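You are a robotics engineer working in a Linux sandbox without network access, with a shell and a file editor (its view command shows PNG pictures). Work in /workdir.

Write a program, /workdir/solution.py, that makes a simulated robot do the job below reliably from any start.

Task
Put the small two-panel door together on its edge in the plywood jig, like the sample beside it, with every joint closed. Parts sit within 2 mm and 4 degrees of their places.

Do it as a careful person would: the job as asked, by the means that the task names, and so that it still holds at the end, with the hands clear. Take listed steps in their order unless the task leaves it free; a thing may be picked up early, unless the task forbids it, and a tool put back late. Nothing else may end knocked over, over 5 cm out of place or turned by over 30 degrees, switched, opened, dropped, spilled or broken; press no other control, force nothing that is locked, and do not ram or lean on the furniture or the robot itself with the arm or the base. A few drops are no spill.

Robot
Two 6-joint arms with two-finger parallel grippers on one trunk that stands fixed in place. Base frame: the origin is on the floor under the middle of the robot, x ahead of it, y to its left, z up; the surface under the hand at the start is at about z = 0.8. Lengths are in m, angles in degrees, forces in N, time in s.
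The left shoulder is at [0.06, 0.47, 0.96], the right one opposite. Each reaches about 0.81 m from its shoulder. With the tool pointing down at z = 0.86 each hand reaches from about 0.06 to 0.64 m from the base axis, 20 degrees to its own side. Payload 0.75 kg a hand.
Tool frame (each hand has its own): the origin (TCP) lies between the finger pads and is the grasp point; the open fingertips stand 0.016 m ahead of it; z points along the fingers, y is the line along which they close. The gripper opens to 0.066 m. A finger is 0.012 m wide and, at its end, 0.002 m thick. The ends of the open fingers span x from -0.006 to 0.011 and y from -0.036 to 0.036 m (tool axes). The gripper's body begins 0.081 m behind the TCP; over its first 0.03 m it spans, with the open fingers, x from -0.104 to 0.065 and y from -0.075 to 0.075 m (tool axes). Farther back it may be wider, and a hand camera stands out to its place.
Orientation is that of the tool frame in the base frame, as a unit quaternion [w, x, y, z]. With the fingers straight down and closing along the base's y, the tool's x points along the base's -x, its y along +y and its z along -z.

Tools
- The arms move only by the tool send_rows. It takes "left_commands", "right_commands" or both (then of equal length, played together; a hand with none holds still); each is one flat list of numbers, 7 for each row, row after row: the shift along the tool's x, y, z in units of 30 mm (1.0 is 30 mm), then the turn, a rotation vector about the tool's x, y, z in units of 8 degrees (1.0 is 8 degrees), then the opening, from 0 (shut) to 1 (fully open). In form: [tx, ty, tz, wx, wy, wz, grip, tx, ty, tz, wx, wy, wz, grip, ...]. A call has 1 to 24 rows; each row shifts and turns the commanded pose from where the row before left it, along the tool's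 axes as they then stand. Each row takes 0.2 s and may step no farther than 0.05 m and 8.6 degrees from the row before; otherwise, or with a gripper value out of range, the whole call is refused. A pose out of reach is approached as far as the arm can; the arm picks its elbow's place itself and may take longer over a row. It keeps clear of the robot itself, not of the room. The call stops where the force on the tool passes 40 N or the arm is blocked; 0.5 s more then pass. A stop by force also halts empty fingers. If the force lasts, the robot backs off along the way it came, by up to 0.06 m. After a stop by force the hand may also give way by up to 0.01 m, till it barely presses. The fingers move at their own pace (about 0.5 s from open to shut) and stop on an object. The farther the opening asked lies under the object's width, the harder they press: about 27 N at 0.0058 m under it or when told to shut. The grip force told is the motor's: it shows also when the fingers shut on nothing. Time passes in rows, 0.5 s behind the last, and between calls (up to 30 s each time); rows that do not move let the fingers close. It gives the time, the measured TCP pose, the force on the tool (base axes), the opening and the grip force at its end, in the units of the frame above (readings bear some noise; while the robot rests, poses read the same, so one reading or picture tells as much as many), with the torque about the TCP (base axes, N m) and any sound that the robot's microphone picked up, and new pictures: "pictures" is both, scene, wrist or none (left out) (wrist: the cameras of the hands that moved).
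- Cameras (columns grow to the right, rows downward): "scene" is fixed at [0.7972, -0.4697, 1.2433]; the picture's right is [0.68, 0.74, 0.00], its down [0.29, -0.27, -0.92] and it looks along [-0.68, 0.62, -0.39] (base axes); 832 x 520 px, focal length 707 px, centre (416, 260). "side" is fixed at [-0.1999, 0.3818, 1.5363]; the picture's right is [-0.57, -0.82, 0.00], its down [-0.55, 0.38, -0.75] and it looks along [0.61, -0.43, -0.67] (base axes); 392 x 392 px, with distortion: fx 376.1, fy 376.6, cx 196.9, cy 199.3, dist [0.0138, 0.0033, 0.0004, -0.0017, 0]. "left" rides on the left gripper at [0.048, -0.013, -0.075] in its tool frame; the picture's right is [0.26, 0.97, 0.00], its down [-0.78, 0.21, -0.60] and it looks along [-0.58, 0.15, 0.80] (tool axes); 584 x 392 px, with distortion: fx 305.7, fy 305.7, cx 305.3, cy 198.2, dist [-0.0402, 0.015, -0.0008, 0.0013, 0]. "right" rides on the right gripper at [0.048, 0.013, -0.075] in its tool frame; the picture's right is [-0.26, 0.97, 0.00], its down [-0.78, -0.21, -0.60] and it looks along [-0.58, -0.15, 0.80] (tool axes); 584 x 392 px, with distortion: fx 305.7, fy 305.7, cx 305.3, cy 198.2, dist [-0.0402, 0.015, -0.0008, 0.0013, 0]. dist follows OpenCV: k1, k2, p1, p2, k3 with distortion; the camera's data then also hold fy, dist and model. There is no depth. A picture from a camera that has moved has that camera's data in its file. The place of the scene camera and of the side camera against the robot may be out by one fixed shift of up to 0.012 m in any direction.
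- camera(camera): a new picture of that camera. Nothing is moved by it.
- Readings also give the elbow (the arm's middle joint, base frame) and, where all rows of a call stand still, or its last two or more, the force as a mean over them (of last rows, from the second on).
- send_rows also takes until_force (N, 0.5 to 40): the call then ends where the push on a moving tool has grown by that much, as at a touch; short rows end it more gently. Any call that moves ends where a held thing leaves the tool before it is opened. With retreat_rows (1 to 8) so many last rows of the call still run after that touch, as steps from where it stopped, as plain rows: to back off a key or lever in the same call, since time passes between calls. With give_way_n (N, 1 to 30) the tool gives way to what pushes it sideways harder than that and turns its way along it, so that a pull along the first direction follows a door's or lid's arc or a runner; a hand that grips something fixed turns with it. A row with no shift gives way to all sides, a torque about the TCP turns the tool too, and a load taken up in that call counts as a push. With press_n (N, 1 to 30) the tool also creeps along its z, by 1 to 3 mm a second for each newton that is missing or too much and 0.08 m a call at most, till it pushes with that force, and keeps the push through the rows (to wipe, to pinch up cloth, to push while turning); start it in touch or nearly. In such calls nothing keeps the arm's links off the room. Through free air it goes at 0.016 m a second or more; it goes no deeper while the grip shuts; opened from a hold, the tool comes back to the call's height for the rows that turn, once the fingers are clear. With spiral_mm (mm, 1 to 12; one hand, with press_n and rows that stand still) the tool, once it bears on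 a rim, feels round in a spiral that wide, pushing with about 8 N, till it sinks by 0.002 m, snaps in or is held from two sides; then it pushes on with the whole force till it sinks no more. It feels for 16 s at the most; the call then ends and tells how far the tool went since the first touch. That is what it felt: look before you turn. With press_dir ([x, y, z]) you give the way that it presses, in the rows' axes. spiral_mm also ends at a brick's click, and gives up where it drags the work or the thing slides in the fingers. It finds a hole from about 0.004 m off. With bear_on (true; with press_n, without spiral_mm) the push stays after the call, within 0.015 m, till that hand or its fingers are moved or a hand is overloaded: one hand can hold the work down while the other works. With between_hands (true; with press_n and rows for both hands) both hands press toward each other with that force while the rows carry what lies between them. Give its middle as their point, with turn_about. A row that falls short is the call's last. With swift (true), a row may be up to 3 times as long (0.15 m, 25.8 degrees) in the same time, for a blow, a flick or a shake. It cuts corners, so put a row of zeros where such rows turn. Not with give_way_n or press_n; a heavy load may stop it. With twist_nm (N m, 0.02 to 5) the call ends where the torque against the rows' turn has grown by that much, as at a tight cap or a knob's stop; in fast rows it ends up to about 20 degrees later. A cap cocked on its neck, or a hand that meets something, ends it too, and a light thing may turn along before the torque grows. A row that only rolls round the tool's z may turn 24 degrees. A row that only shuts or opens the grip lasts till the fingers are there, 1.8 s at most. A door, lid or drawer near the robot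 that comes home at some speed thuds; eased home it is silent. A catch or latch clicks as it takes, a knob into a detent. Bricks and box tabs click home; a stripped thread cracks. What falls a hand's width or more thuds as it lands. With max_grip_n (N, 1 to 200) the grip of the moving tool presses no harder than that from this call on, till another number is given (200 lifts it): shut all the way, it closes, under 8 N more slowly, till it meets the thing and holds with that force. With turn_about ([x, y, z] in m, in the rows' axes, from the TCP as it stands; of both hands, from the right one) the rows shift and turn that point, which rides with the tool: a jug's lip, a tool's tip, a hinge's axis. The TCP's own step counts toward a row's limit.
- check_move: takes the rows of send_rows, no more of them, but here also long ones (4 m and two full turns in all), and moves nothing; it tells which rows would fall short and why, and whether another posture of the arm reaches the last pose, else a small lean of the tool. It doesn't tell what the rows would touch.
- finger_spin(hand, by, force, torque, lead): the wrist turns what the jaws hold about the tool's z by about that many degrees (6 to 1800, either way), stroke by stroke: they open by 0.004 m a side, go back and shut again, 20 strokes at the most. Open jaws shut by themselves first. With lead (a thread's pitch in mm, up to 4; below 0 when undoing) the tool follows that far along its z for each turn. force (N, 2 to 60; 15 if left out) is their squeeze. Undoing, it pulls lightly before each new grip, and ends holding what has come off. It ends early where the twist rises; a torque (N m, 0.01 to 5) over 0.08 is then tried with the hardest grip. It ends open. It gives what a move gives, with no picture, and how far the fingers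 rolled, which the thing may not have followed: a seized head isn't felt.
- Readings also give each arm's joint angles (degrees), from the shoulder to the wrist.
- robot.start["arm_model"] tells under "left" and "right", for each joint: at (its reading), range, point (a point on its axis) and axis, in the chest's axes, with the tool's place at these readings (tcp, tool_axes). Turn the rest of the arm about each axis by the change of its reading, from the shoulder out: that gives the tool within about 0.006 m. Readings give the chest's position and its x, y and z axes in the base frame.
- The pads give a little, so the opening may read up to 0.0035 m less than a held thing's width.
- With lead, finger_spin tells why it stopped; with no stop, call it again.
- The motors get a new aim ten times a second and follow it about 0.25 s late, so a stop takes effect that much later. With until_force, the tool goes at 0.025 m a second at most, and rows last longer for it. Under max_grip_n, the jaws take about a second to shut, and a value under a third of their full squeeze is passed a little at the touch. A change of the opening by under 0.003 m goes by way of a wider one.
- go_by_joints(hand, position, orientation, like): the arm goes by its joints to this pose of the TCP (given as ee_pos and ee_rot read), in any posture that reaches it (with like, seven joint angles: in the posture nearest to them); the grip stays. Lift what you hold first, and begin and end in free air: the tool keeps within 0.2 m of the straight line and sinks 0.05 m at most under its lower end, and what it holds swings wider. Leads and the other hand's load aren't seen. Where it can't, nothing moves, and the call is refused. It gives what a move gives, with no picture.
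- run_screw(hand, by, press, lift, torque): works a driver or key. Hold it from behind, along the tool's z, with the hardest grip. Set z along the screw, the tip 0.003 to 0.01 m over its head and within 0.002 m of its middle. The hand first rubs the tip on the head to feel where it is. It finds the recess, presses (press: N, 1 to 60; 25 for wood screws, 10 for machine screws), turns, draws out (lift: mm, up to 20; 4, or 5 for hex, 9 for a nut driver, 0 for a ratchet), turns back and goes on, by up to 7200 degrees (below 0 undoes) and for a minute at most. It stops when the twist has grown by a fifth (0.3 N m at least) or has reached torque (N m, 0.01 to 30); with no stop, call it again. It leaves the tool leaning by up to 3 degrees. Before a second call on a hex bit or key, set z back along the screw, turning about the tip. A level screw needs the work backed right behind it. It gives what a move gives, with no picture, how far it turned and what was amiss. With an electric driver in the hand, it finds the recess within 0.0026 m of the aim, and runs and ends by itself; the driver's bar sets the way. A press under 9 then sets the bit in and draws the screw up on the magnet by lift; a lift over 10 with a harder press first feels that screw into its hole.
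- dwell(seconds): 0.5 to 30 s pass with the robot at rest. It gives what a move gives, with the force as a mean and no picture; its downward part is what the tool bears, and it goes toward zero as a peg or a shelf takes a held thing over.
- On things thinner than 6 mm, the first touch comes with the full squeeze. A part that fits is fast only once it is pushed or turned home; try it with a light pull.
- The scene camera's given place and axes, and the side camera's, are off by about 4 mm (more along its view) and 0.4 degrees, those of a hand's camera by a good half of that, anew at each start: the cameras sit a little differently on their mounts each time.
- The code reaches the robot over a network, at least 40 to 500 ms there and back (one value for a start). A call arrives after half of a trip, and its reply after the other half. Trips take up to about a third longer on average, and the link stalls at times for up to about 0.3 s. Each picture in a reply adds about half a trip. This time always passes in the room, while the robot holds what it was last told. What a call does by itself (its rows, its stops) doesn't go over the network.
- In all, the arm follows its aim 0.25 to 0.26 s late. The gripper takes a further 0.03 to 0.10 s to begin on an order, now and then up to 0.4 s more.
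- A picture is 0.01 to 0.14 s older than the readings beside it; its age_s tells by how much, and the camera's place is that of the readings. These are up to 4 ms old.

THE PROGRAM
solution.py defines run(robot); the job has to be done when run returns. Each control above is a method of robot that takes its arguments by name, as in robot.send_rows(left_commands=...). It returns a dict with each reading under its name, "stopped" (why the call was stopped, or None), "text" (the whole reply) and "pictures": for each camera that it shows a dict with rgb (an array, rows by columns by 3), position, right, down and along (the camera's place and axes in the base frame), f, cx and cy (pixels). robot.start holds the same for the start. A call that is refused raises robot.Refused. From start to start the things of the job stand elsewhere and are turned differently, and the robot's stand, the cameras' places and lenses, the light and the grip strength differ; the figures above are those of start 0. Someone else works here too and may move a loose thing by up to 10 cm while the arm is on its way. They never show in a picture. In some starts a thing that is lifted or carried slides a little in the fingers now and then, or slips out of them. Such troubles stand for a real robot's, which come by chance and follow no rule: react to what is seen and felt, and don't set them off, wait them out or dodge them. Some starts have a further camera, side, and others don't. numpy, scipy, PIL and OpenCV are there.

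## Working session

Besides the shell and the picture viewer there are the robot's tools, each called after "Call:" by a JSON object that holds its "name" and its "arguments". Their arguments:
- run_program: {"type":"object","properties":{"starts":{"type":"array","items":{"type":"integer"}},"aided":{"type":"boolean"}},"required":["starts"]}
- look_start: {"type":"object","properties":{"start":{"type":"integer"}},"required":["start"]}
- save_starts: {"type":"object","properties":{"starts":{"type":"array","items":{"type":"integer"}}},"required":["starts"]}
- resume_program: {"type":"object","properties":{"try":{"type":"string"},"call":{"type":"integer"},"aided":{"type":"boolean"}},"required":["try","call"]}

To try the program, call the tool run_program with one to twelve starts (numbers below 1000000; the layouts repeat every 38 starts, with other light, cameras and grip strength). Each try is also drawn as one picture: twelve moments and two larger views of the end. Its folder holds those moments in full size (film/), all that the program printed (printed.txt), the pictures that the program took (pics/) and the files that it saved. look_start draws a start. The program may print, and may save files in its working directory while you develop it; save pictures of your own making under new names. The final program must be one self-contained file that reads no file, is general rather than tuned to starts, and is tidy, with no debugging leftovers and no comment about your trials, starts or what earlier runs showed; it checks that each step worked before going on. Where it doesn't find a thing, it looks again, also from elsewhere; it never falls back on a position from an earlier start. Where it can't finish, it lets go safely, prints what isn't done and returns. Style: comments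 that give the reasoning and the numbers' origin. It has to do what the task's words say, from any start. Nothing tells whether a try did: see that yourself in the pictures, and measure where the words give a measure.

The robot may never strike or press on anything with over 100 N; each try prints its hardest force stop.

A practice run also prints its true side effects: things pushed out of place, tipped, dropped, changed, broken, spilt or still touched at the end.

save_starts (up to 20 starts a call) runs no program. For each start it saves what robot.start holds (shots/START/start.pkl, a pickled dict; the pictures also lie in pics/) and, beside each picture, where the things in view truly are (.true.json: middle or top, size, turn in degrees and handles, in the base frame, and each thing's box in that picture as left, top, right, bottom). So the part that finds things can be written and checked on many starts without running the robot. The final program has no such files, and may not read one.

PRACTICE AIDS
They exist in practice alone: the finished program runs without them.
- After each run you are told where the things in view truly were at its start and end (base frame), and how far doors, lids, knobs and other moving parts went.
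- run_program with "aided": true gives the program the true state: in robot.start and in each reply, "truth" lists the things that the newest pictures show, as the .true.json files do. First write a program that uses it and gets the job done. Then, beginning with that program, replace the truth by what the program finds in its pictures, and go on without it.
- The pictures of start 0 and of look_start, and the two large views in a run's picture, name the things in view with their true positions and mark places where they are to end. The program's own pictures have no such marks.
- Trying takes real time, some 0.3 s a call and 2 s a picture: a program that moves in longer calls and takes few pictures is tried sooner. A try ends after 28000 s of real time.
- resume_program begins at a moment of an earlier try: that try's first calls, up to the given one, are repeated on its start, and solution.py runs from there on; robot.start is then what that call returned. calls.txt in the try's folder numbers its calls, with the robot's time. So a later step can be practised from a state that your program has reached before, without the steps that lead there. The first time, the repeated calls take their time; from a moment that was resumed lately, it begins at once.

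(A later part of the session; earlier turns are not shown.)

```bash
cd /workdir; cat src/p5_cell.py src/p6_survey.py
```

```text
# --------------------------------------------------------------------------------------
# The work cell: looking at things and moving among them
# --------------------------------------------------------------------------------------

# In the base frame (mm): the bench top, and the robot's own table, pole and arm bases.
ROOM = np.array([box(3000, 3000, (700, 800)), box((-500, 168), 1500, (700, 834)),
                 box((-200, 0), 140, (700, 2000)),
                 box((-60, 165), (-570, -370), (700, 990)), box((-60, 165), (370, 570), (700, 990))])
BENCH_EDGE = 0.2
PARKED = np.array([-10, -25, 95, 0, 100, 0]) * DEG


class Cell:
    def __init__(self, robot):
        self.robot, self.belief, self.rng = robot, Belief(), np.random.default_rng(0)
        self.left, self.right = self.arms = [Arm(robot, self.belief, side) for side in ("left", "right")]
        self.left.mate, self.right.mate = self.right, self.left
        self.scene = Frame(self.belief, camera_pose(robot.start["pictures"]["scene"]), spread(8, 0.5))
        self.cameras = {"scene": self.scene, **{arm.side: arm.camera for arm in self.arms}}
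        self.fixtures, self.parts, self.lost, self.furniture = [], [], [], [(ROOM, np.eye(4))]
        self.spare = itertools.cycle([Frame(self.belief, np.eye(4), spread(0, 0)) for _ in range(20)])

    def keep(self, camera):
        """A frame that stays where the camera is now."""
        frame = next(self.spare)
        frame.put(np.eye(4), spread(0, 0), camera)
        frame.attach(None)
        return frame

    def lose(self, part):
        self.parts.remove(part)
        self.lost.append(part)
        part.put(np.eye(4), spread(0, 0))
        part.shape = part.kind = part.blank
        part.snug, part.grooves = False, np.zeros(2)

    def solids(self, *left_out):
        return [thing.solid for thing in self.fixtures + self.parts if thing not in left_out]

    def obstacles(self, *left_out):
        things = [thing for thing in self.fixtures + self.parts if thing not in left_out]
        return self.furniture + [(thing.shape.bulk, thing.T) for thing in things]

    def view(self, name, picture):
        robot = grown([solid for arm in self.arms for solid in arm.solids()], 3 * MM)
        return View(picture, self.cameras[name], robot)

    def snapshot(self, name):
        return self.view(name, self.robot.camera(camera=name)["pictures"][name])

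    def match(self, frame, pairs, least):
        """Fits the pairs, searching over the frame's pose. Keeps a fit that finds enough edges."""
        saved = self.belief.save()
        share, count = fit(self.belief, pairs, self.solids, search(frame, pairs, self.solids(), self.rng))
        if share < least or count < 20:
            self.belief.restore(saved)
        return share * (count >= 20)

    def track(self, part, views, modes, or_colour=False):
        """Finds a part again that may have moved by these modes, or by several times as much.

        With `or_colour`, a part whose edges are unclear is taken to be there if its colour is.
        """
        dark = part.shape.wood == "walnut"
        # A wider search has to do clearly better, the more so where it could hide faint edges
        # in a neighbour. A panel seen edge-on is no ground for one.
        lead = 0.12 if part.snug else 0.08 if dark else 0.03
        facing = max(abs(unit(view.T[:3, 3] - part.T[:3, 3]) @ part.T[:3, 1]) for view in views)
        saved, best, shares = self.belief.save(), None, []
        for size in (1,) if dark and facing < 0.45 else (1, 3, 6):
            part.fade(1, modes * size)
            shares.append(self.match(part, [(view, part) for view in views], 0))
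            if best is None or shares[-1] > best[0] + lead:
                best = shares[-1], self.belief.save()
            self.belief.restore(saved)
            if best[0] > min(1 - lead, 0.92 if dark else 0.85):
                break
        self.belief.restore(best[1])
        trace("track", part, shares, best[0] > part.shape.least, self.coloured(part, views))
        # Shade and glare take some of the colour; what stands in a slot has the benefit of that doubt.
        colour = 0.55 if part.snug else 0.85
        if best[0] > part.shape.least or (or_colour and best[0] > 0.55 and self.coloured(part, views) > colour):
            return True
        self.belief.restore(saved)
        if not or_colour:
            return False
        part.fade(1, modes)
        # Maple has clear edges; where under half of them show, the colour is another part's.
        return (dark or not 0 < shares[0] < 0.5) and self.coloured(part, views) > colour

    def coloured(self, part, views):
        """The share of the part's place that has its wood's colour; all if little is in sight."""
        X = apply(part.T, part.shape.core)
        odds = np.concatenate([view.colour_odds(part.shape.wood)[view.pixel(view.project(X))[1]]
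                               [view.sees(X, self.solids(part))] for view in views])
        return np.mean(odds > -0.7) if len(odds) > 8 else 1.0

    def still_there(self, part, views):
        """Checks on a part that no hand holds. In a slot it can hardly do more than lean."""
        if not part.snug:
            return self.track(part, views, spread(1, 1))
        along = part.T[:3, 0] * 0.6 * DEG
        lean = np.r_[np.cross(along, (part.T[2, 3] - BENCH) * EZ), along]
        return self.track(part, views, np.r_[np.diag(spread(0.3, 0.2)), [lean]], or_colour=True)

    def views(self, reply, least=0.65):
        """The reply's pictures, with the hands' cameras placed by the fixtures in them."""
        views = [self.view(name, reply["pictures"][name]) for name in self.cameras if name in reply["pictures"]]
        for view in views:
            if view.camera is not self.scene:
                self.match(view.camera, [(view, thing) for thing in self.fixtures], least)
        return views

    def look(self, *arms, pictures="both"):
        """Pictures come with a row of standing still, and so with readings of the same moment."""
        still = {arm.side + "_commands": [0] * 6 + [min(1, arm.opened / OPEN)] for arm in arms}
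        reply = self.robot.send_rows(**still, pictures=pictures)
        for arm in self.arms:
            arm.read(reply)
        return self.views(reply)

    def route(self, arm, goal, margin):
        """A clear way to the joint readings `goal`, by random trees grown from both its ends."""
        obstacles = self.obstacles(arm.load) + arm.mate.solids()
        points, ends, rng = arm.points(), np.array([arm.q, goal]), self.rng
        at_ends = arm.clearance(ends, points, obstacles)

        def over_bench(Q):
            return (arm.pose_at(Q) @ arm.load.local)[:, 0, 3] - BENCH_EDGE

        def clear(a, b):
            Q = np.linspace(a, b, int(np.abs(b - a).sum() / (4 * DEG)) + 2)
            # Near its ends the way may be as tight as they are.
            growth = np.abs(Q[:, None] - ends).max(-1) * 0.1 * strict ** 2
            needed = np.minimum(margin * strict, (at_ends - MM + growth).min(1))
            if arm.load and over_bench(Q).min() < min(40 * MM, *over_bench(ends) - 5 * MM):
                return False
            return all((arm.clearance(Q[k], points, obstacles) > needed[k]).all()
                       for k in (slice(2, None, 5), slice(None)))

        trees = [[[end]] for end in ends]
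        for n, strict in enumerate(np.linspace(1, 0.4, 900)):
            tree, way = trees[n % 2], trees[n % 2][rng.integers(len(trees[n % 2]))]
            # Steps lead mostly up or back from the work: of the tool as it is, or of the joints.
            T, size = arm.pose_at(way[-1]), rng.random() * (n > 0)
            if rng.random() < 0.6:
                q = arm.reading_for(backed(moved(T, size * rng.normal((0, 0, 0.1), 0.04)), size * rng.uniform(0, 0.08)))
            else:
                q = way[-1] + size * rng.normal([0, -25, 5, 0, 5, 0], [12, 15, 20, 25, 20, 25]) * DEG
            if n and (leeway(q) < 0 or not clear(way[-1], q)):
                continue
            tree.append(way + [q] if n else way)
            other = min(trees[1 - n % 2], key=lambda way: np.abs(way[-1] - q).sum() * rng.uniform(1, 2))
            if clear(tree[-1][-1], other[-1]):
                path = (tree[-1] + other[::-1])[::1 - 2 * (n % 2)]
                for k in range(len(path) - 2, 0, -1):
                    if clear(path[k - 1], path[k + 1]):
                        del path[k]
                return path[1:]
        return None

    def travel(self, arm, goal, margin=25 * MM, pictures=None):
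        path = self.route(arm, goal, margin)
        if path is None:
            raise Setback(f"the {arm.side} arm has no clear way")
        return arm.follow(path, pictures=pictures)

    def park(self, arm):
        if np.abs(arm.q - PARKED * arm.signs).max() > 5 * DEG:
            arm.opening = 0 if arm.load else OPEN
            self.travel(arm, PARKED * arm.signs)

    def viewpoints(self, arm, target, near, far, margin):
        """Clear, reachable joint readings at which the hand's camera has the target in sight."""
        toward = unit(self.rng.normal(size=(8000, 3)))
        toward[:, 2] = -np.abs(toward[:, 2])
        right = unit(np.cross(toward, self.rng.normal(size=toward.shape)))
        # The fingers hide the lower half of the picture, so the target goes above its middle.
        R = np.stack([right, np.cross(toward, right), toward], -1) @ rot(-11 * DEG * EX)
        eye = target - toward * self.rng.uniform(near, far, (len(R), 1))
        Q = arm.reading_for(pose(R, eye) @ inverse(arm.camera.local))
        Q = Q[(leeway(Q) > 3 * DEG) & (np.abs(Q[:, 3]) < 100 * DEG)][:500]
        return Q[arm.clearance(Q, gripper_points(OPEN), self.obstacles() + arm.mate.solids()) > margin]


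# --------------------------------------------------------------------------------------
# Finding the fixtures, and looking the bench over
# --------------------------------------------------------------------------------------

# The work station in the jig's axes (x along the jig, to the robot's left; y towards the
# robot). The racks and the sample are fixed to it; where it stands is found at every start.
STATION = [("jig", JIG, np.eye(4)),
           ("panel rack", PANEL_RACK, pose(p=(0.25, 0.09, 0))),
           ("rail rack", RAIL_RACK, pose(rot(90 * DEG * EZ), (-0.235, 0.045, 0))),
           ("sample", SAMPLE, pose(p=(0.3, -0.045, 0)))]
# Other work lies round it: a wrapped board, a slat, and drawers and frames behind them.
OTHER_WORK = np.array([box((-231, 415), (-600, -102), (0, 31)), box((-785, -245), (-200, -120), (0, 34)),
                       box(2000, (-600, -235), (0, 150))])
# No loose part stands higher than a rail on end.
LOOSE_ROOM = np.array([box((-700, 450), (-250, 400), (-300, 140))])


def find_station(cell, view):
    """Tries the station's outline all over the bench within the arms' reach."""
    jig = cell.fixtures[0]
    best, steps = np.array([0.45, 0, 90 * DEG]), np.array([6 * MM, 6 * MM, 3 * DEG])
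    for counts, blur in (((30, 45, 3), 5), ((4, 4, 4), 2)):
        jig.put(pose(rot(best[2] * EZ), (*best[:2], BENCH)), np.array([0.015, 0.015, 0, 0, 0, 1.5 * DEG]))
        edges = [(thing, apply(thing.local if thing.parent else np.eye(4), thing.shape.points),
                  *view.outline(thing.shape, thing.T, cell.solids(), 18, whole=True)) for thing in cell.fixtures]
        local = np.concatenate([points[k] for _, points, k, *_ in edges])
        bins = direction_bin(np.concatenate([entry[-1] for entry in edges]))
        grid = best + steps * np.array(list(itertools.product(*[range(-n, n + 1) for n in counts])))
        scores = []
        for tries in np.array_split(grid, len(grid) // 500):
            T = pose(rot(tries[:, 2:] * EZ), np.c_[tries[:, :2], np.full(len(tries), BENCH)])
            seen, near = view.nearness(view.project(apply(T, local)), bins, blur)
            scores.append(np.where(seen, near, 0.3).sum(1))
        best, steps = grid[np.concatenate(scores).argmax()], steps / 3
    jig.local = pose(rot(best[2] * EZ), (*best[:2], BENCH))
    return cell.match(view.camera, [(view, thing) for thing in cell.fixtures], 0.7) >= 0.7


def set_up(cell):
    flat = np.array([MM, MM, 0.2 * MM, 0, 0, 0.3 * DEG])
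    for name, shape, T in STATION:
        thing = Thing(cell.belief, name, shape, T, flat)
        thing.parent = cell.fixtures[0] if cell.fixtures else None
        cell.fixtures.append(thing)
    if not find_station(cell, cell.view("scene", cell.robot.start["pictures"]["scene"])):
        # The hands may hide it; they go up and back, which needs no map, and look for it too.
        for arm in cell.arms:
            arm.follow([PARKED * arm.signs])
        if not any(find_station(cell, cell.snapshot(name)) for name in cell.cameras):
            raise Setback("the jig is not to be seen")
    cell.furniture.append((OTHER_WORK, cell.fixtures[0].T))


def survey(cell, plan):
    """Takes a picture for each (arm, target) from a new direction, and one of the whole scene.

    Each picture keeps a frame of its own for its camera, which later fits go on refining.
    """
    for arm in cell.arms:
        cell.park(arm)
    views, earlier = [], {arm: [arm.q] for arm in cell.arms}
    cell.furniture.append((LOOSE_ROOM, cell.fixtures[0].T))
    try:
        for arm, target in plan:
            cell.park(arm.mate)
            Q = cell.viewpoints(arm, target, 0.26, 0.36, 30 * MM)
            if not len(Q):
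                continue
            toward = unit(target - (arm.pose_at(Q) @ arm.camera.local)[:, :3, 3])
            others = unit(target - np.array([view.T[:3, 3] for view in views] + [cell.scene.T[:3, 3]]))
            # New directions tell shapes apart, and new postures the joints' offsets.
            worth = np.arccos((toward @ others.T).max(1)).clip(0, 0.6) - 0.5 * toward[:, 2] \
                + 0.25 * np.linalg.norm(Q[:, None] - earlier[arm], axis=-1).min(1).clip(0, 1.3) \
                - 0.08 * np.abs(Q - arm.q).max(1)
            view, = cell.views(cell.travel(arm, Q[worth.argmax()], pictures="wrist"), 0.55)
            earlier[arm].append(arm.q)
            view.camera = cell.keep(view.camera)
            views.append(view)
        cell.park(arm)
    finally:
        cell.furniture.pop()
    return views + [cell.snapshot("scene")]


def targets(cell, left, right):
    """A survey's plan from places for each hand, in the jig's axes and in millimetres."""
    return [(arm, apply(cell.fixtures[0].T, np.array([place]) * MM)[0])
            for arm, places in zip(cell.arms, (left, right)) for place in places]


def whole_bench(cell):
    """All the places where parts usually lie, each hand from the jig on; then far-off known parts."""
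    plan = targets(cell, [(60, 20, 20), (130, 70, 20), (100, 0, 20), (0, 90, 20)],
                   [(-60, 40, 20), (-20, 80, 20), (-190, 70, 20), (-280, 80, 20), (-300, 40, 20)])
    far = [part.T[:3, 3] for part in cell.parts
           if min(np.linalg.norm(part.T[:3, 3] - target) for _, target in plan) > 0.15]
    return plan + [(cell.left if target[1] > 0 else cell.right, target) for target in far[:3]]


def outskirts(cell):
    """Where a part may have been moved or fallen to: all round the usual places."""
    return targets(cell, [(260, 150, 20), (80, 190, 20), (130, -70, 20), (-20, -70, 20)],
                   [(-130, -70, 20), (-120, 190, 20), (-330, 170, 20), (-420, 30, 20)])


def round_the_door(cell):
    return targets(cell, [(50, 0, 110)], [(-50, 0, 110)])
```

```bash
cd /workdir; cat src/p7_detect.py src/p8_grasp.py
```

```text
# --------------------------------------------------------------------------------------
# Finding loose parts in whatever pose they lie
# --------------------------------------------------------------------------------------

VOXEL = 4 * MM


class Evidence:
    """What a set of views says about the places that known things neither fill nor hide."""

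    def __init__(self, cell, views, wood):
        self.views, solids = views, cell.solids()
        self.depths = []
        for view in views:
            grid = np.stack(np.meshgrid(*[np.arange(1.5, n + 2, 4) for n in view.size]), -1)
            self.depths.append(cast(view.T[:3, 3], view.rays(grid), solids)[0].reshape(grid.shape[:2]))
        # The hull: voxels that have the wood's colour from every side.
        self.low = np.array([0.17, cell.fixtures[0].T[1, 3] - 0.56, BENCH - VOXEL / 2])
        self.hull = np.full((130, 240, 38), -4, np.float32)
        k = np.argwhere(self.hull[1:-1, 1:-1, 1:-1]) + 1
        odds = np.zeros(len(k))
        for n, view in enumerate(views):
            X = self.low + k * VOXEL
            seen, index = self.sight(n, X, view.project(X))
            odds += seen * view.colour_odds(wood)[index]
            k, odds = k[odds > -1.9 - 0.5 * n], odds[odds > -1.9 - 0.5 * n]
        free = distance(self.low + k * VOXEL, solids + cell.furniture[:2], VOXEL) > -MM
        self.hull[tuple(k[free].T)] = odds[free]

    def sight(self, n, X, u):
        view = self.views[n]
        seen, index = view.pixel(u)
        ahead = X @ view.T[:3, 2] - view.T[:3, 3] @ view.T[:3, 2]
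        return seen & (ahead > 0.03) & (ahead < self.depths[n][index[0] // 4, index[1] // 4] + 3 * MM), index

    def filled(self, shape, T):
        """How far the shape at the poses T lies within the hull: 0 for wholly, else below."""
        k = np.clip((apply(T, shape.core) - self.low) / VOXEL + 0.5, 0, np.subtract(self.hull.shape, 1)).astype(int)
        return np.clip(self.hull[k[..., 0], k[..., 1], k[..., 2]] - 0.8, -3, 0).mean(-1)

    def edges(self, shape, T, blur):
        """How much nearer to like-running edges than by chance the shape's outline lies."""
        points, along, faces = shape.frame
        X, score = apply(T, points), np.zeros(len(T))
        ahead = X + along @ np.swapaxes(T[:, :3, :3], 1, 2) * MM
        for n, view in enumerate(self.views):
            if not view.pixel(view.project(X[::20]))[0].any():
                continue
            eye = apply(inverse(T), view.T[None, :3, 3])
            facing = [eye[:, 0] @ face.T > (points * face).sum(1) for face in faces]
            u = view.project(X)
            near = view.nearness(u, direction_bin((view.project(ahead) - u)[..., ::-1] * [1, -1]), blur)[1]
            # Edges between two lit faces of the same wood are faint, so they count half.
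            weight = (facing[0] ^ facing[1]) + 0.5 * (facing[0] & facing[1])
            score += (self.sight(n, X, u)[0] * weight * (near - 0.3)).sum(1)
        return score / len(points)

    def candidates(self, shape, rng):
        """Random poses in the hull, improved by annealing; the best of each cluster."""
        k = np.argwhere(self.hull > 0.9)
        if not len(k):
            return []
        # Parts lie on a face, or lean; any other pose is reached from those.
        count = 30000
        faces = CUBE[rng.integers(len(CUBE), size=count)]
        lean = rng.uniform(0, 50 * DEG, (count, 1)) * (rng.random((count, 1)) < 0.5)
        T = pose(rot(rng.uniform(0, 2 * np.pi, (count, 1)) * EZ) @ rot(lean * EX) @ faces,
                 self.low + (k[rng.integers(len(k), size=count)] + rng.uniform(-0.5, 0.5, (count, 3))) * VOXEL)
        sunk = apply(T, shape.corners)[..., 2].min(1) - BENCH
        T[:, 2, 3] -= np.where(sunk < 12 * MM, sunk, 0)
        T = T[np.argsort(-self.filled(shape, T))[:1500]]

        def worth(T, blur):
            return self.edges(shape, T, blur) + 1.5 * self.filled(shape, T)

        turn = 1 / np.sqrt((shape.half ** 2).sum() - shape.half ** 2)
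        for keep, size, blur in ((300, 5, 5), (150, 4, 4), (80, 3, 3), (40, 2, 2.2), (16, 1.2, 1.6)):
            score = worth(T, blur)
            best = spaced(T, score, shape, keep, 2.5 * size * MM)
            T, score = T[best], score[best]
            for _ in range(5):
                # Steps along and about the part's own axes, a few of them at a time.
                steps = rng.normal(size=(400 // keep + 1, len(T), 6)) * np.r_[1, 1, 1, turn] * size * MM
                steps *= rng.random(steps.shape) < 0.45
                tries = np.r_[T[None], T @ nudge(np.eye(4), steps)]
                scores = np.r_[score, worth(tries[1:].reshape(-1, 4, 4), blur)].reshape(-1, len(T))
                T, score = tries[scores.argmax(0), np.arange(len(T))], scores.max(0)
        return T[spaced(T, score, shape, 8, 8 * MM)]


def spaced(T, score, shape, count, apart):
    """The best poses that differ by more than `apart`, and crowd no place with all of them."""
    axes = T[:, :3, :3] * np.sqrt(shape.half)
    marks = np.c_[T[:, :3, 3], (axes @ np.swapaxes(axes, 1, 2)).reshape(-1, 9)]
    score, chosen = score.copy(), []
    while len(chosen) < count and np.isfinite(score.max()):
        chosen.append(score.argmax())
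        score[np.linalg.norm(marks - marks[chosen[-1]], axis=1) < apart] = -np.inf
        score[np.linalg.norm(marks[:, :3] - marks[chosen[-1], :3], axis=1) < 40 * MM] -= 2 / count
    return chosen


def find_parts(cell, views):
    """Searches the views for the lost parts."""
    for shape in [STILE_BLANK, RAIL_BLANK, PANEL] * 3:
        todo = [part for part in cell.lost if part.blank is shape]
        if not todo:
            continue
        evidence = Evidence(cell, views, shape.wood)
        for T in evidence.candidates(shape, cell.rng):
            if not todo or distance(apply(T, shape.skin), cell.obstacles()).min() < -4 * MM:
                continue
            part = todo[0]
            part.put(T, spread(2, 2))
            cell.parts.append(part)
            share = cell.match(part, [(view, part) for view in views], shape.least)
            trace("candidate", part.name, share, part.T[:3, 3] * 1000)
            if share < shape.least:
                cell.parts.remove(part)
            else:
                cell.lost.remove(todo.pop(0))


def groove_marks(part, side):
    """Points along the middle of one of the part's two narrow sides, and along both its flanks."""
    across, along = (EZ, EX) if part.blank is STILE_BLANK else (EX, EZ)
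    half = part.shape.bulk[0, 1]
    line = side * across * (half + 0.2 * MM) + np.linspace(-0.85, 0.85, 15)[:, None] * along * half
    return line + np.array([0, 6, -6])[:, None, None] * MM * EY


def weigh_grooves(cell, part, views):
    """Adds to the log odds of a groove in each of the part's two narrow sides.

    From a width of 2.5 px on, a groove shows under 0.93 times as bright as its flanks.
    In the shade of a narrow gap it doesn't, so a side that faces something tells little.
    """
    for (n, side), view in itertools.product(enumerate((1, -1)), views if part.blank is not PANEL else ()):
        X = apply(part.T, groove_marks(part, side))
        u, seen = view.project(X), view.sees(X, cell.solids()).all(0)
        if seen.sum() >= 4:
            width = np.abs((u[1] - u[2]) @ (unit(u[0, -1] - u[0, 0])[::-1] * [1, -1]))[seen].mean() / 2
            light = cv2.remap(view.light, np.float32(u), None, cv2.INTER_LINEAR)[:, seen]
            ratio = np.median(light[0] / (light[1:].min(0) + 1))
            before = X[0, seen] + unit(X[0].mean(0) - part.T[:3, 3]) * 10 * MM
            room = (distance(before, cell.obstacles(part)[1:]) > 5 * MM).mean()
            trace("groove", part, side, view.name, width, ratio, room, seen.sum())
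            odds = np.clip((0.93 - ratio) * 20, -0.5 - 2 * room, 3) * np.clip(width - 2.3, 0, 2) * (ratio < 1.3)
            part.grooves[n] = np.clip(part.grooves[n] + odds, -8, 8)


def sort_parts(cell):
    """Gives stiles and rails their likeliest kinds, with the groove on their plus side.

    Of the three rails one has two grooves, which may settle what the others are.
    """
    parts = [part for part in cell.parts + cell.lost if part.blank is not PANEL]
    crossness = np.array([np.exp(-np.logaddexp(*-part.grooves)) * (part.blank is RAIL_BLANK) for part in parts])
    for part, cross in zip(parts, crossness / crossness.sum()):
        if part in cell.lost:
            continue
        if part.grooves[1] > part.grooves[0]:
            part.local = part.local @ pose(rot(np.pi * (EX if part.blank is STILE_BLANK else EZ)))
            part.grooves = part.grooves[::-1]
        part.kind = STILE if part.blank is STILE_BLANK else \
            CROSS_RAIL if part is parts[crossness.argmax()] else END_RAIL
        chance = cross if part.kind is CROSS_RAIL else (1 - cross) / (1 + np.exp(-np.ptp(part.grooves)))
        part.shape = part.kind if chance > 0.99 else part.blank


# --------------------------------------------------------------------------------------
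# Choosing grasps
# --------------------------------------------------------------------------------------

# The fingers close in towards their tips, so the pads bear mainly on this patch.
PINCH = np.array([2.5, 0, 10]) * MM
PAD = np.array([(x, 0, z) for x in (-2, 2.5, 7) for z in (1, 6, 10, 14)]) * MM
# A hand comes and goes this far along its fingers, each of them this far off the part.
APPROACH, PLAY = 35 * MM, 4.5 * MM

# Tool poses in a part's axes, the part's width there, and a cost for a poor hold.
Grasps = collections.namedtuple("Grasps", "poses widths costs")


@functools.cache
def grasps(shape):
    ends = (-43, -34, -20, 0, 20, 34, 43)
    if shape is STILE:
        places = [(0, 1, itertools.product((-45, -25, -10, 0, 10, 25, 45), [0], (-11, -5, 5, 11))),
                  (0, 2, itertools.product((-30, 0, 30), (-2, 2), [0]))]
    elif shape is PANEL:
        places = [(1, 1, itertools.product((-24, -12, 0, 12, 24), [0], (-39, -30, 0, 30, 39)))]
    else:
        places = [(0, 0, itertools.product([0], (-3, 0, 3), ends)),
                  (0, 1, itertools.product((-10, 0, 10), [0], ends)),
                  (1, 0, itertools.product([0], [0], (-61, 61)))]
    angles = np.arange(0, 360, 7.5)[:, None] * DEG
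    poses, widths, costs = [], [], []
    for block, axis, points in places:
        half, closing = shape.bulk[block, 1], np.eye(3)[axis]
        for point, side in itertools.product(np.array(list(points)) * MM, (closing, -closing)):
            across = np.roll(closing, 1)
            R = rot(angles * closing) @ np.c_[across, side, np.cross(across, side)]
            T = pose(R, point - R @ PINCH)
            borne = (np.abs(apply(T, PAD)) < half).all(-1).mean(-1)
            fingers, housing = (distance(apply(inverse(T), shape.skin), [(boxes, np.eye(4))]).min(-1)
                                for boxes in (gripper_boxes(2 * (half[axis] + MM)), HOUSING))
            # The part's weight turns it in the fingers the more, the farther off they hold.
            lever_cost = (np.linalg.norm(point) / (50 * MM)) ** 2 * (2 if shape is STILE else 0.3)
            good = (borne > 0.24) & (fingers > 0) & (housing > 7 * MM)
            poses.append(T[good])
            widths.append(np.full(good.sum(), 2 * half[axis]))
            costs.append((3 * (1 - borne) ** 2 + lever_cost + np.exp(1 - housing / (7 * MM)))[good])
    return Grasps(*map(np.concatenate, (poses, widths, costs)))


def posture_cost(Q):
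    """Grows as the joints near the ends of their ranges; infinite beyond."""
    free = leeway(Q)
    return np.where(free > 0, np.exp(-np.abs(free) / (8 * DEG)) + 0.3 * Q[..., 3] ** 2, np.inf)


def reach_cost(cell, arm, part, tool, widths, rise, lenient=0):
    """The cost of holding the part with these tool poses, by the joints' and the hand's room.

    The hand has to come and go along its fingers, and to move the part upright by `rise`.
    """
    way = arm.reading_for(np.stack([tool, backed(tool, APPROACH), moved(tool, rise * EZ)], 1))
    cost = np.minimum(posture_cost(way), np.where(leeway(way) > -lenient * DEG, 3, np.inf)).max(1)
    cost[np.ptp(way, axis=1).max(1) > 50 * DEG] = np.inf
    obstacles, room = cell.obstacles(part), np.full(len(tool), -np.inf)
    near = np.concatenate([apply(thing.T, thing.shape.skin) for thing in cell.parts + cell.fixtures
                           if thing is not part])
    near = near[((near > tool[:, :3, 3].min(0) - 0.13) & (near < tool[:, :3, 3].max(0) + 0.13)).all(1)]
    for width in np.unique(widths):
        k = np.flatnonzero(np.isfinite(cost) & (widths == width))
        # The fingertips may all but touch things; the rest of the hand keeps well off. Shut on
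        # a panel, they are nearer together than the rails beside it are thick.
        tips = np.minimum(*[distance(apply(tool[k], finger_points(gap)), obstacles).min(-1) * weight
                            for gap, weight in ((width + 2 * PLAY, 1), (width, 2))])
        k, tips = k[tips > -lenient * MM], tips[tips > -lenient * MM]
        body = arm.clearance(way[k], HOUSING_SKIN, obstacles).min(-1) - 7 * MM
        k, tips, body = (values[body > -lenient * MM] for values in (k, tips, body))
        outline = [(gripper_boxes(width + 2 * PLAY), np.eye(4))]
        room[k] = np.minimum(tips, distance(apply(inverse(tool[k]), near), outline, 15 * MM).min(-1, initial=1))
        cost[k] += 3 * np.exp(-room[k].clip(-3 * MM) / (2 * MM)) + 2 * np.exp(-body / (8 * MM))
    return np.where(room > -lenient * MM, cost, np.inf)


def apart_cost(given, given_width, taking):
    """The cost of each grasp of `taking` beside the other hand's, as that stays and as it goes."""
    cost = np.zeros(len(taking.poses))
    giver = [(gripper_boxes(given_width + 2 * PLAY), backed(given, back)) for back in (0, APPROACH)]
    for width in np.unique(taking.widths):
        T = taking.poses[taking.widths == width]
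        points = np.r_[gripper_points(width + 2 * PLAY), [[0, 0, -0.25]]]
        room = distance(np.concatenate([apply(backed(T, back), points) for back in (0, APPROACH)], 1), giver).min(1)
        cost[taking.widths == width] = np.where(room > 8 * MM, 4 * np.exp(-room / (12 * MM)), np.inf)
    # Hands that come from the same side would have their forearms cross.
    return cost + np.where(taking.poses[:, :3, 2] @ given[:3, 2] < 0.4, 0, np.inf)


def cheapest(costs, count):
    k = np.argsort(costs)[:count]
    return k[np.isfinite(costs[k])]


def some(choice, costs, count, rng):
    """Up to `count` of the cheaper grasps, with these costs; chance keeps them varied."""
    k = cheapest(costs + rng.uniform(0, 1, len(costs)), count)
    return Grasps(choice.poses[k], choice.widths[k], costs[k])


def free_poses(cell, count):
    """Random poses for a part in the free air between the arms, over the bench."""
    return pose(Rotation.random(count, cell.rng).as_matrix(),
                cell.rng.uniform((0.27, -0.2, 0.93), (0.42, 0.15, 1.1), (count, 3)))


def resting_place(cell, arm, part, G, width):
    """A free patch of the bench for a stile or rail in the grasp G: cost, tool pose and part's pose.

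    A part that is held askew is let go leaning, with one edge on the bench.
    """
    count, rng, corners = 2500, cell.rng, part.shape.corners
    faces = CUBE[np.abs(CUBE[:, 2, part.shape.half.argmax()]) < 0.5]
    lying = pose(rot(rng.uniform(0, 2 * np.pi, (count, 1)) * EZ) @ faces[rng.integers(len(faces), size=count)],
                 rng.uniform((0.24, -0.45, 0), (0.5, 0.25, 0), (count, 3)))
    lying = moved(lying, (BENCH - apply(lying, corners)[..., 2].min(1))[:, None] * EZ)
    room = np.minimum(distance(apply(lying, part.shape.skin), cell.obstacles(part)[1:]).min(1),
                      apply(lying, corners)[..., 0].min(1) - BENCH_EDGE)
    lying, room = np.repeat(lying[room > 12 * MM], 3, 0), np.repeat(room[room > 12 * MM], 3)
    if not len(lying):
        return np.inf, None, None
    leaning = nudge(lying, rng.normal(size=(len(room), 6)) * [0, 0, 0, 1, 1, 0] * rng.choice([0, 8, 20], (len(room), 1)) * DEG)
    drop = BENCH - apply(leaning, corners)[..., 2].min(1)
    tool = moved(leaning, drop[:, None] * EZ) @ G
    cost = reach_cost(cell, arm, part, tool, np.full(len(room), width), 40 * MM) \
        + 4 * np.exp(-room / (20 * MM)) + drop / (4 * MM) + 3 * np.linalg.norm(lying[:, :2, 3] - (0.33, -0.1), axis=1)
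    return cost.min(), tool[cost.argmin()], lying[cost.argmin()]


def meeting(cell, giver, part, G):
    """Joint readings of the giver at which its mate can take the part with the grasp G."""
    taker, T = giver.mate, free_poses(cell, 12000)
    held = inverse(part.local)
    ways = [arm.reading_for(np.stack([T @ grasp, T @ backed(grasp, APPROACH)], 1))
            for arm, grasp in ((giver, held), (taker, G))]
    # Low and away from the jig, a part that slips does the least harm.
    cost = sum(posture_cost(way).max(1) + np.ptp(way, axis=1).max(1) for way in ways) \
        + 8 * T[:, 2, 3] + 8 * T[:, 0, 3] + 0.2 * np.abs(ways[0][:, 0] - giver.q).max(1)
    obstacles = cell.obstacles(part)
    for k in cheapest(cost, 300):
        (give, _), (take, _) = Q = ways[0][k], ways[1][k]
        if giver.clearance(Q[0], giver.points(), obstacles).min() > 25 * MM \
                and taker.clearance(Q[1], gripper_points(OPEN), obstacles).min() > 25 * MM \
                and taker.clearance(take, HOUSING_SKIN, giver.solids(give)) > 15 * MM \
                and giver.clearance(give, HOUSING_SKIN, taker.solids(take)) > 15 * MM:
            return give
    return None
```

```bash
cd /workdir; cat src/p9_hands.py
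```

```text
# --------------------------------------------------------------------------------------
# Taking, handing over, putting in and letting go
# --------------------------------------------------------------------------------------

# Fingers that stand closer than half the thinnest part hold nothing.
EMPTY = 2.5 * MM


def slips(part):
    """How a part moves in the fingers: it slides along the pads, and above all it pivots."""
    pivot = np.r_[np.cross(EY, part.local[:3, 3] - PINCH), EY] * 3 * DEG
    return np.r_[np.diag(np.r_[MM, 0.3 * MM, MM, np.full(3, 0.7 * DEG)]), [pivot]]


def see_load(cell, arm, views, size=1.0):
    part = arm.load
    if arm.gap < EMPTY:
        raise Setback(f"the {part.name} has slipped out of the {arm.side} hand")
    return cell.track(part, views, slips(part) * size, or_colour=True)


def close_on(cell, arm, part, G, width):
    """Brings the hand before the part, sees that it is there, and takes hold of it."""
    giver = arm.mate if arm.mate.load is part else None
    before, obstacles = backed(part.T @ G, APPROACH), cell.obstacles() + arm.mate.solids()
    # The wider the fingers stand, the more of the part the hand's camera sees between them.
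    arm.opening = next((gap for gap in np.linspace(OPEN, width + 2 * PLAY, 4)
                        if distance(apply(before, finger_points(gap)), obstacles).min() > 8 * MM),
                       width + 2 * PLAY)
    views = cell.views(cell.travel(arm, arm.reading_for(before), pictures="both"))
    if not (see_load(cell, giver, views) if giver else cell.still_there(part, views)):
        raise Setback(f"the {part.name} is not where it was")
    weigh_grooves(cell, part, views)
    goal = part.T @ G
    if np.linalg.norm(step_to(arm.T, backed(goal, APPROACH))[:3]) > 15 * MM:
        raise Setback(f"the {part.name} has moved")
    arm.set_fingers(width + 2 * PLAY)
    arm.slide(backed(goal, 0.8 * APPROACH), goal, pace=8 * MM)
    # Off the middle, one finger would shove the part before the other meets it.
    if (np.abs(step_to(arm.T, goal)[:3] @ goal[:3, :3]) > np.array([2.5, 1.5, 2]) * MM).any():
        arm.slide(goal)
    trace("grasp", part, arm.side, step_to(arm.T, goal)[:3] @ goal[:3, :3] * 1000, goal[:3, 2], apply(G, PINCH[None]) * 1000, width * 1000)
    arm.set_fingers(0)
    if not -3.5 * MM < arm.gap - width < 3 * MM:
        let_go(arm)
        if not giver:
            cell.lose(part)
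        raise Setback(f"the {arm.side} hand missed the {part.name}")
    part.attach(arm.tool)
    part.fade(1, slips(part))
    arm.load, arm.width = part, width


def let_go(arm):
    """Opens the fingers a little, and draws them back the way they came."""
    if arm.load and arm.load.parent is arm.tool:
        arm.load.attach(None)
    arm.load = None
    if arm.opening == 0:
        arm.set_fingers(arm.gap + 2 * PLAY + MM)
    arm.slide(backed(arm.T, APPROACH), pace=8 * MM)


def pick_up(cell, arm, part, G, width, rise):
    cell.park(arm.mate)
    close_on(cell, arm, part, G, width)
    start = arm.T
    views = cell.views(arm.slide(moved(start, rise * EZ), pictures="both"))
    if see_load(cell, arm, views):
        weigh_grooves(cell, part, views)
    elif not part.snug:
        # A part that hangs in the fingers no one knows how is not carried about.
        arm.slide(start, free=False)
        let_go(arm)
        raise Setback(f"the {part.name} did not come up as it should")
    part.snug = False


def show_side(cell, arm, side):
    """Turns one of the load's narrow sides to the scene camera, and looks for a groove in it."""
    part, view = arm.load, cell.view("scene", cell.robot.start["pictures"]["scene"])
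    marks, T, eye = groove_marks(part, side)[0], free_poses(cell, 8000), view.T[:3, 3]
    X, Q = apply(T, marks), arm.reading_for(T @ inverse(part.local))
    facing = (unit(X.mean(1) - T[:, :3, 3]) * unit(eye - X.mean(1))).sum(1)
    cost = np.where((facing > 0.7) & (np.abs(view.project(X) / view.size - 0.5) < 0.47).all((1, 2)),
                    posture_cost(Q) + 0.5 * np.abs(Q - arm.q).max(1) + 8 * T[:, 2, 3], np.inf)
    cell.park(arm.mate)
    for k in cheapest(cost, 100):
        if arm.clearance(Q[k], arm.points(), cell.obstacles(part)) > 25 * MM \
                and in_sight(eye, X[k], cell.obstacles(part) + arm.solids(Q[k]) + arm.mate.solids()).mean() > 0.5:
            views = cell.views(cell.travel(arm, Q[k], pictures="both"))
            if see_load(cell, arm, views):
                weigh_grooves(cell, part, views)
            return


def hand_over(cell, giver, taking):
    """Passes the load to the other hand, which takes one of the grasps `taking`."""
    part, taker = giver.load, giver.mate
    for k in cheapest(taking.costs + apart_cost(inverse(part.local), giver.width, taking), 12):
        place = meeting(cell, giver, part, taking.poses[k])
        if place is not None:
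            break
    else:
        raise Setback(f"the hands find no way to pass the {part.name}")
    cell.park(taker)
    cell.travel(giver, place)
    close_on(cell, taker, part, taking.poses[k], taking.widths[k])
    let_go(giver)
    cell.park(giver)
    see_load(cell, taker, cell.look(taker))


def put_down(cell, arm, goal, lying):
    """Lets the load go with the tool at `goal`, so that it comes to lie at the pose `lying`."""
    part = arm.load
    cell.park(arm.mate)
    cell.travel(arm, arm.reading_for(moved(goal, 40 * MM * EZ)))
    arm.slide(moved(goal, -2 * MM * EZ), pace=8 * MM, free=False)
    let_go(arm)
    part.put(lying, spread(1, 1))
    if not cell.track(part, cell.look(arm), spread(2, 2)):
        raise Setback(f"the {part.name} is not where it was put down")


def lower_and_let_go(arm):
    """The last resort: goes straight down until the arm is held up, and lets go there."""
    for _ in range(20):
        height = arm.T[2, 3]
        arm.slide(moved(arm.T, -20 * MM * EZ), pace=6 * MM, free=False)
        if arm.T[2, 3] > height - 8 * MM:
            break
    let_go(arm)


def withdraw(cell):
    """After a setback, gets bare fingers back from what they are at, and a load up out of it."""
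    for arm in cell.arms:
        if arm.load and arm.gap < EMPTY:
            cell.lose(arm.load)
            arm.load = None
    for arm in sorted(cell.arms, key=lambda arm: arm.load is not None):
        obstacles = cell.obstacles(arm.load) + arm.mate.solids()
        with contextlib.suppress(Setback):
            if arm.load:
                rises = np.arange(16)[:, None] * 10 * MM * EZ
                free = distance(apply(moved(arm.T, rises), arm.points()), obstacles).min(1) > 4 * MM
                arm.slide(moved(arm.T, rises[free.argmax()] + 10 * MM * EZ))
            elif arm.clearance(arm.q, arm.points(), obstacles) < 10 * MM:
                let_go(arm)


class Insertion:
    """Puts the load into its place, which has half a millimetre of play and a small lead-in.

    The joints stick and slip by a millimetre or so. So the part is lined up just above each
    opening until it happens to be right, and then lowered by the shoulder alone: the other
    joints stay stuck, and the part lands where it was aimed.
    """

    def __init__(self, cell, arm, seat, goal, neighbours):
        self.cell, self.arm, self.part, self.lookers = cell, arm, arm.load, [arm]
        self.seat, self.goal, self.neighbours = seat, goal, neighbours
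        # The two lower corners, which have to find the openings.
        half = self.part.shape.half
        self.tips = np.array([[x, 0, -np.sign(goal()[2, 2]) * half[2]] for x in (-seat.span, seat.span)])

    def offsets(self):
        """Where the tips are against their final places."""
        return apply(self.part.T, self.tips) - apply(self.goal(), self.tips)

    def height(self):
        return self.offsets()[:, 2].mean()

    def tool_at(self, height, shift=0):
        return moved(self.goal(), height * EZ + shift) @ inverse(self.part.local)

    def see(self, size=1.0):
        views = self.cell.look(*self.lookers)
        for part in self.neighbours:
            self.cell.track(part, views, spread(0.15, 0.2))
        found = see_load(self.cell, self.arm, views, size)
        trace("see", self.part, self.offsets().ravel() * 1000, self.doubt() * 1000)
        return found

    def doubt(self):
        """How well the tips' sideways place against the jig is known."""
        J = np.array([(self.part.jacobian(at) - self.cell.fixtures[0].jacobian(at))[:2]
                      for at in apply(self.part.T, self.tips)]).reshape(4, -1)
        return np.sqrt(np.diag(J @ self.cell.belief.P @ J.T).max())

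    def call_observer(self):
        """Has the other hand look on, from where this one will not come.

        A panel shows its pose best face on and whole; any other part is watched from
        close by, and from across the scene camera's line of sight.
        """
        cell, arm, part, observer = self.cell, self.arm, self.part, self.arm.mate
        if part.shape is PANEL:
            target, near, best = part.T[:3, 3], 0.2, part.T[:3, 1]
        else:
            target, near = apply(part.T, self.tips).mean(0), 0.15
            best = unit(np.cross(target - cell.scene.T[:3, 3], EZ))
        later = [solid for back in (0, APPROACH) for solid in arm.solids(arm.reading_for(backed(self.tool_at(0), back)))]
        Q = cell.viewpoints(observer, target, near, 0.33, 30 * MM)
        Q = Q[observer.clearance(Q, gripper_points(OPEN), later) > 30 * MM][:150]
        marks = np.r_[apply(part.T, part.shape.core), apply(part.T, part.shape.corners)]
        solids, worth = cell.solids(part) + arm.solids(), []
        for tool in observer.pose_at(Q):
            camera = tool @ observer.camera.local
            eye, local = camera[:3, 3], apply(inverse(camera), marks)
            seen = (np.abs(local[:, :2]) < local[:, 2:] * [0.85, 0.55]).all(1) \
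                & in_sight(eye, marks, solids + [(gripper_boxes(OPEN), tool)])
            worth.append(seen.mean() ** 2 * (0.4 + abs(unit(eye - target) @ best)) / np.linalg.norm(eye - target))
        for k in np.argsort(worth)[:-4:-1]:
            if (path := cell.route(observer, Q[k], 25 * MM)) is not None:
                observer.follow(path)
                self.lookers = [arm, observer]
                trace("observer", worth[k], len(Q), (observer.camera.T[:3, 3] - target) * 1000)
                return

    def enter(self, level, shift):
        """Lines the tips up over the opening at that height, and tries whether they go in."""
        arm = self.arm
        shoulder = arm.base.T[:3, 3]
        swing = np.cross(arm.base.T[:3, :3] @ links(arm.q + arm.joints.offsets)[3][1],
                         apply(self.goal(), self.tips).mean(0) + level * EZ - shoulder)
        drift = swing / -swing[2] * [1, 1, 0]
        for tolerance in np.array([0.6, 0.7, 0.9, 1.2, np.inf]) * MM:
            offsets = self.offsets()
            above = offsets[:, 2:] - level
            miss = np.abs(offsets + drift * (above + MM) - shift)[:, :2].max()
            if miss < tolerance and (tolerance == np.inf or above.max() < 9 * MM):
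                break
            arm.slide(self.tool_at(level + 4.5 * MM, shift - drift * 5.5 * MM), pace=6 * MM)
        # Eight millimetres too far make about 4 N, too little to turn the part in the fingers.
        arm.follow([arm.q + np.eye(6)[1] * (above.mean() + 8 * MM) / -swing[2]], 4 * MM, free=False)
        trace("peck", self.part, level * 1000, tolerance * 1000, miss * 1000, above.ravel() * 1000, (self.height() - level) * 1000)
        return self.height() < level - 2.5 * MM

    def push_home(self):
        """Lowers the part in steps that press with 10 N at most, and jiggles it where it catches."""
        arm, stalls = self.arm, 0
        for _ in range(12):
            target = max(self.height() - 22 * MM, -5 * MM)
            arm.slide(self.tool_at(target), pace=5 * MM, free=False)
            if self.height() > max(target + 7 * MM, 2 * MM):
                stalls += 1
                target = self.height() - 8 * MM
                sways = [way * size * (1.5 + stalls) * MM for way in (EX, EY) for size in (1, -1)]
                arm.slide(*[self.tool_at(target, sway) for sway in sways + [0]], pace=4 * MM, free=False)
            trace("push", self.part, target * 1000, self.offsets().ravel() * 1000, stalls)
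            if self.height() < 2 * MM or stalls > 2:
                break

    def is_in(self, slack):
        """Whether both tips are within `slack` of their depth.

        A stile or rail that catches turns in the fingers, which only pictures show. A panel
        has no room for that, and little of it shows; so for it the arm's word is enough.
        """
        def within(depth):
            return self.offsets()[:, 2].max() < depth and np.abs(self.offsets()[:, :2]).max() < 4 * MM

        return (self.part.shape is PANEL and within(2.5 * MM)) or (self.see() and within(slack))

    def run(self, begun):
        """Ends with the part home and still held. If `begun`, it stands in its seat already."""
        arm, cell, seat, top = self.arm, self.cell, self.seat, self.seat.levels[0]
        cell.park(arm.mate)
        if not begun:
            cell.travel(arm, arm.reading_for(self.tool_at(top + 16 * MM)))
        if self.part.shape is PANEL:
            self.call_observer()
        jams = 0
        for attempt in range(10):
            found = self.see()
            # Where it doesn't go in, the pictures may mislead; then they are taken from elsewhere.
            if not found or attempt % 3 == 2 or (len(self.lookers) == 1 and self.doubt() > 0.5 * MM):
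                self.call_observer()
                if not self.see(0.3 if found else 1):
                    raise Setback(f"the {self.part.name} is not to be made out in the hand")
            # Should the pictures be out by the same amount each time, chance makes up for it.
            shift = cell.rng.normal(size=3) * [1, 1, 0] * 0.15 * MM * min(attempt, 5)
            if (begun and attempt == 0) or all(self.enter(level, shift) for level in seat.levels):
                self.push_home()
                if self.is_in(seat.slack + jams * MM):
                    return
                jams += 1
            arm.slide(moved(arm.T, max(top + 7 * MM - self.offsets()[:, 2].min(), 5 * MM) * EZ), pace=6 * MM)
            if jams > 2:
                break
        # It may be a groove that is not where it was thought to be.
        for part in [self.part] + self.neighbours:
            part.grooves = part.grooves.clip(-1, 1)
        raise Setback(f"the {self.part.name} does not go in")
```

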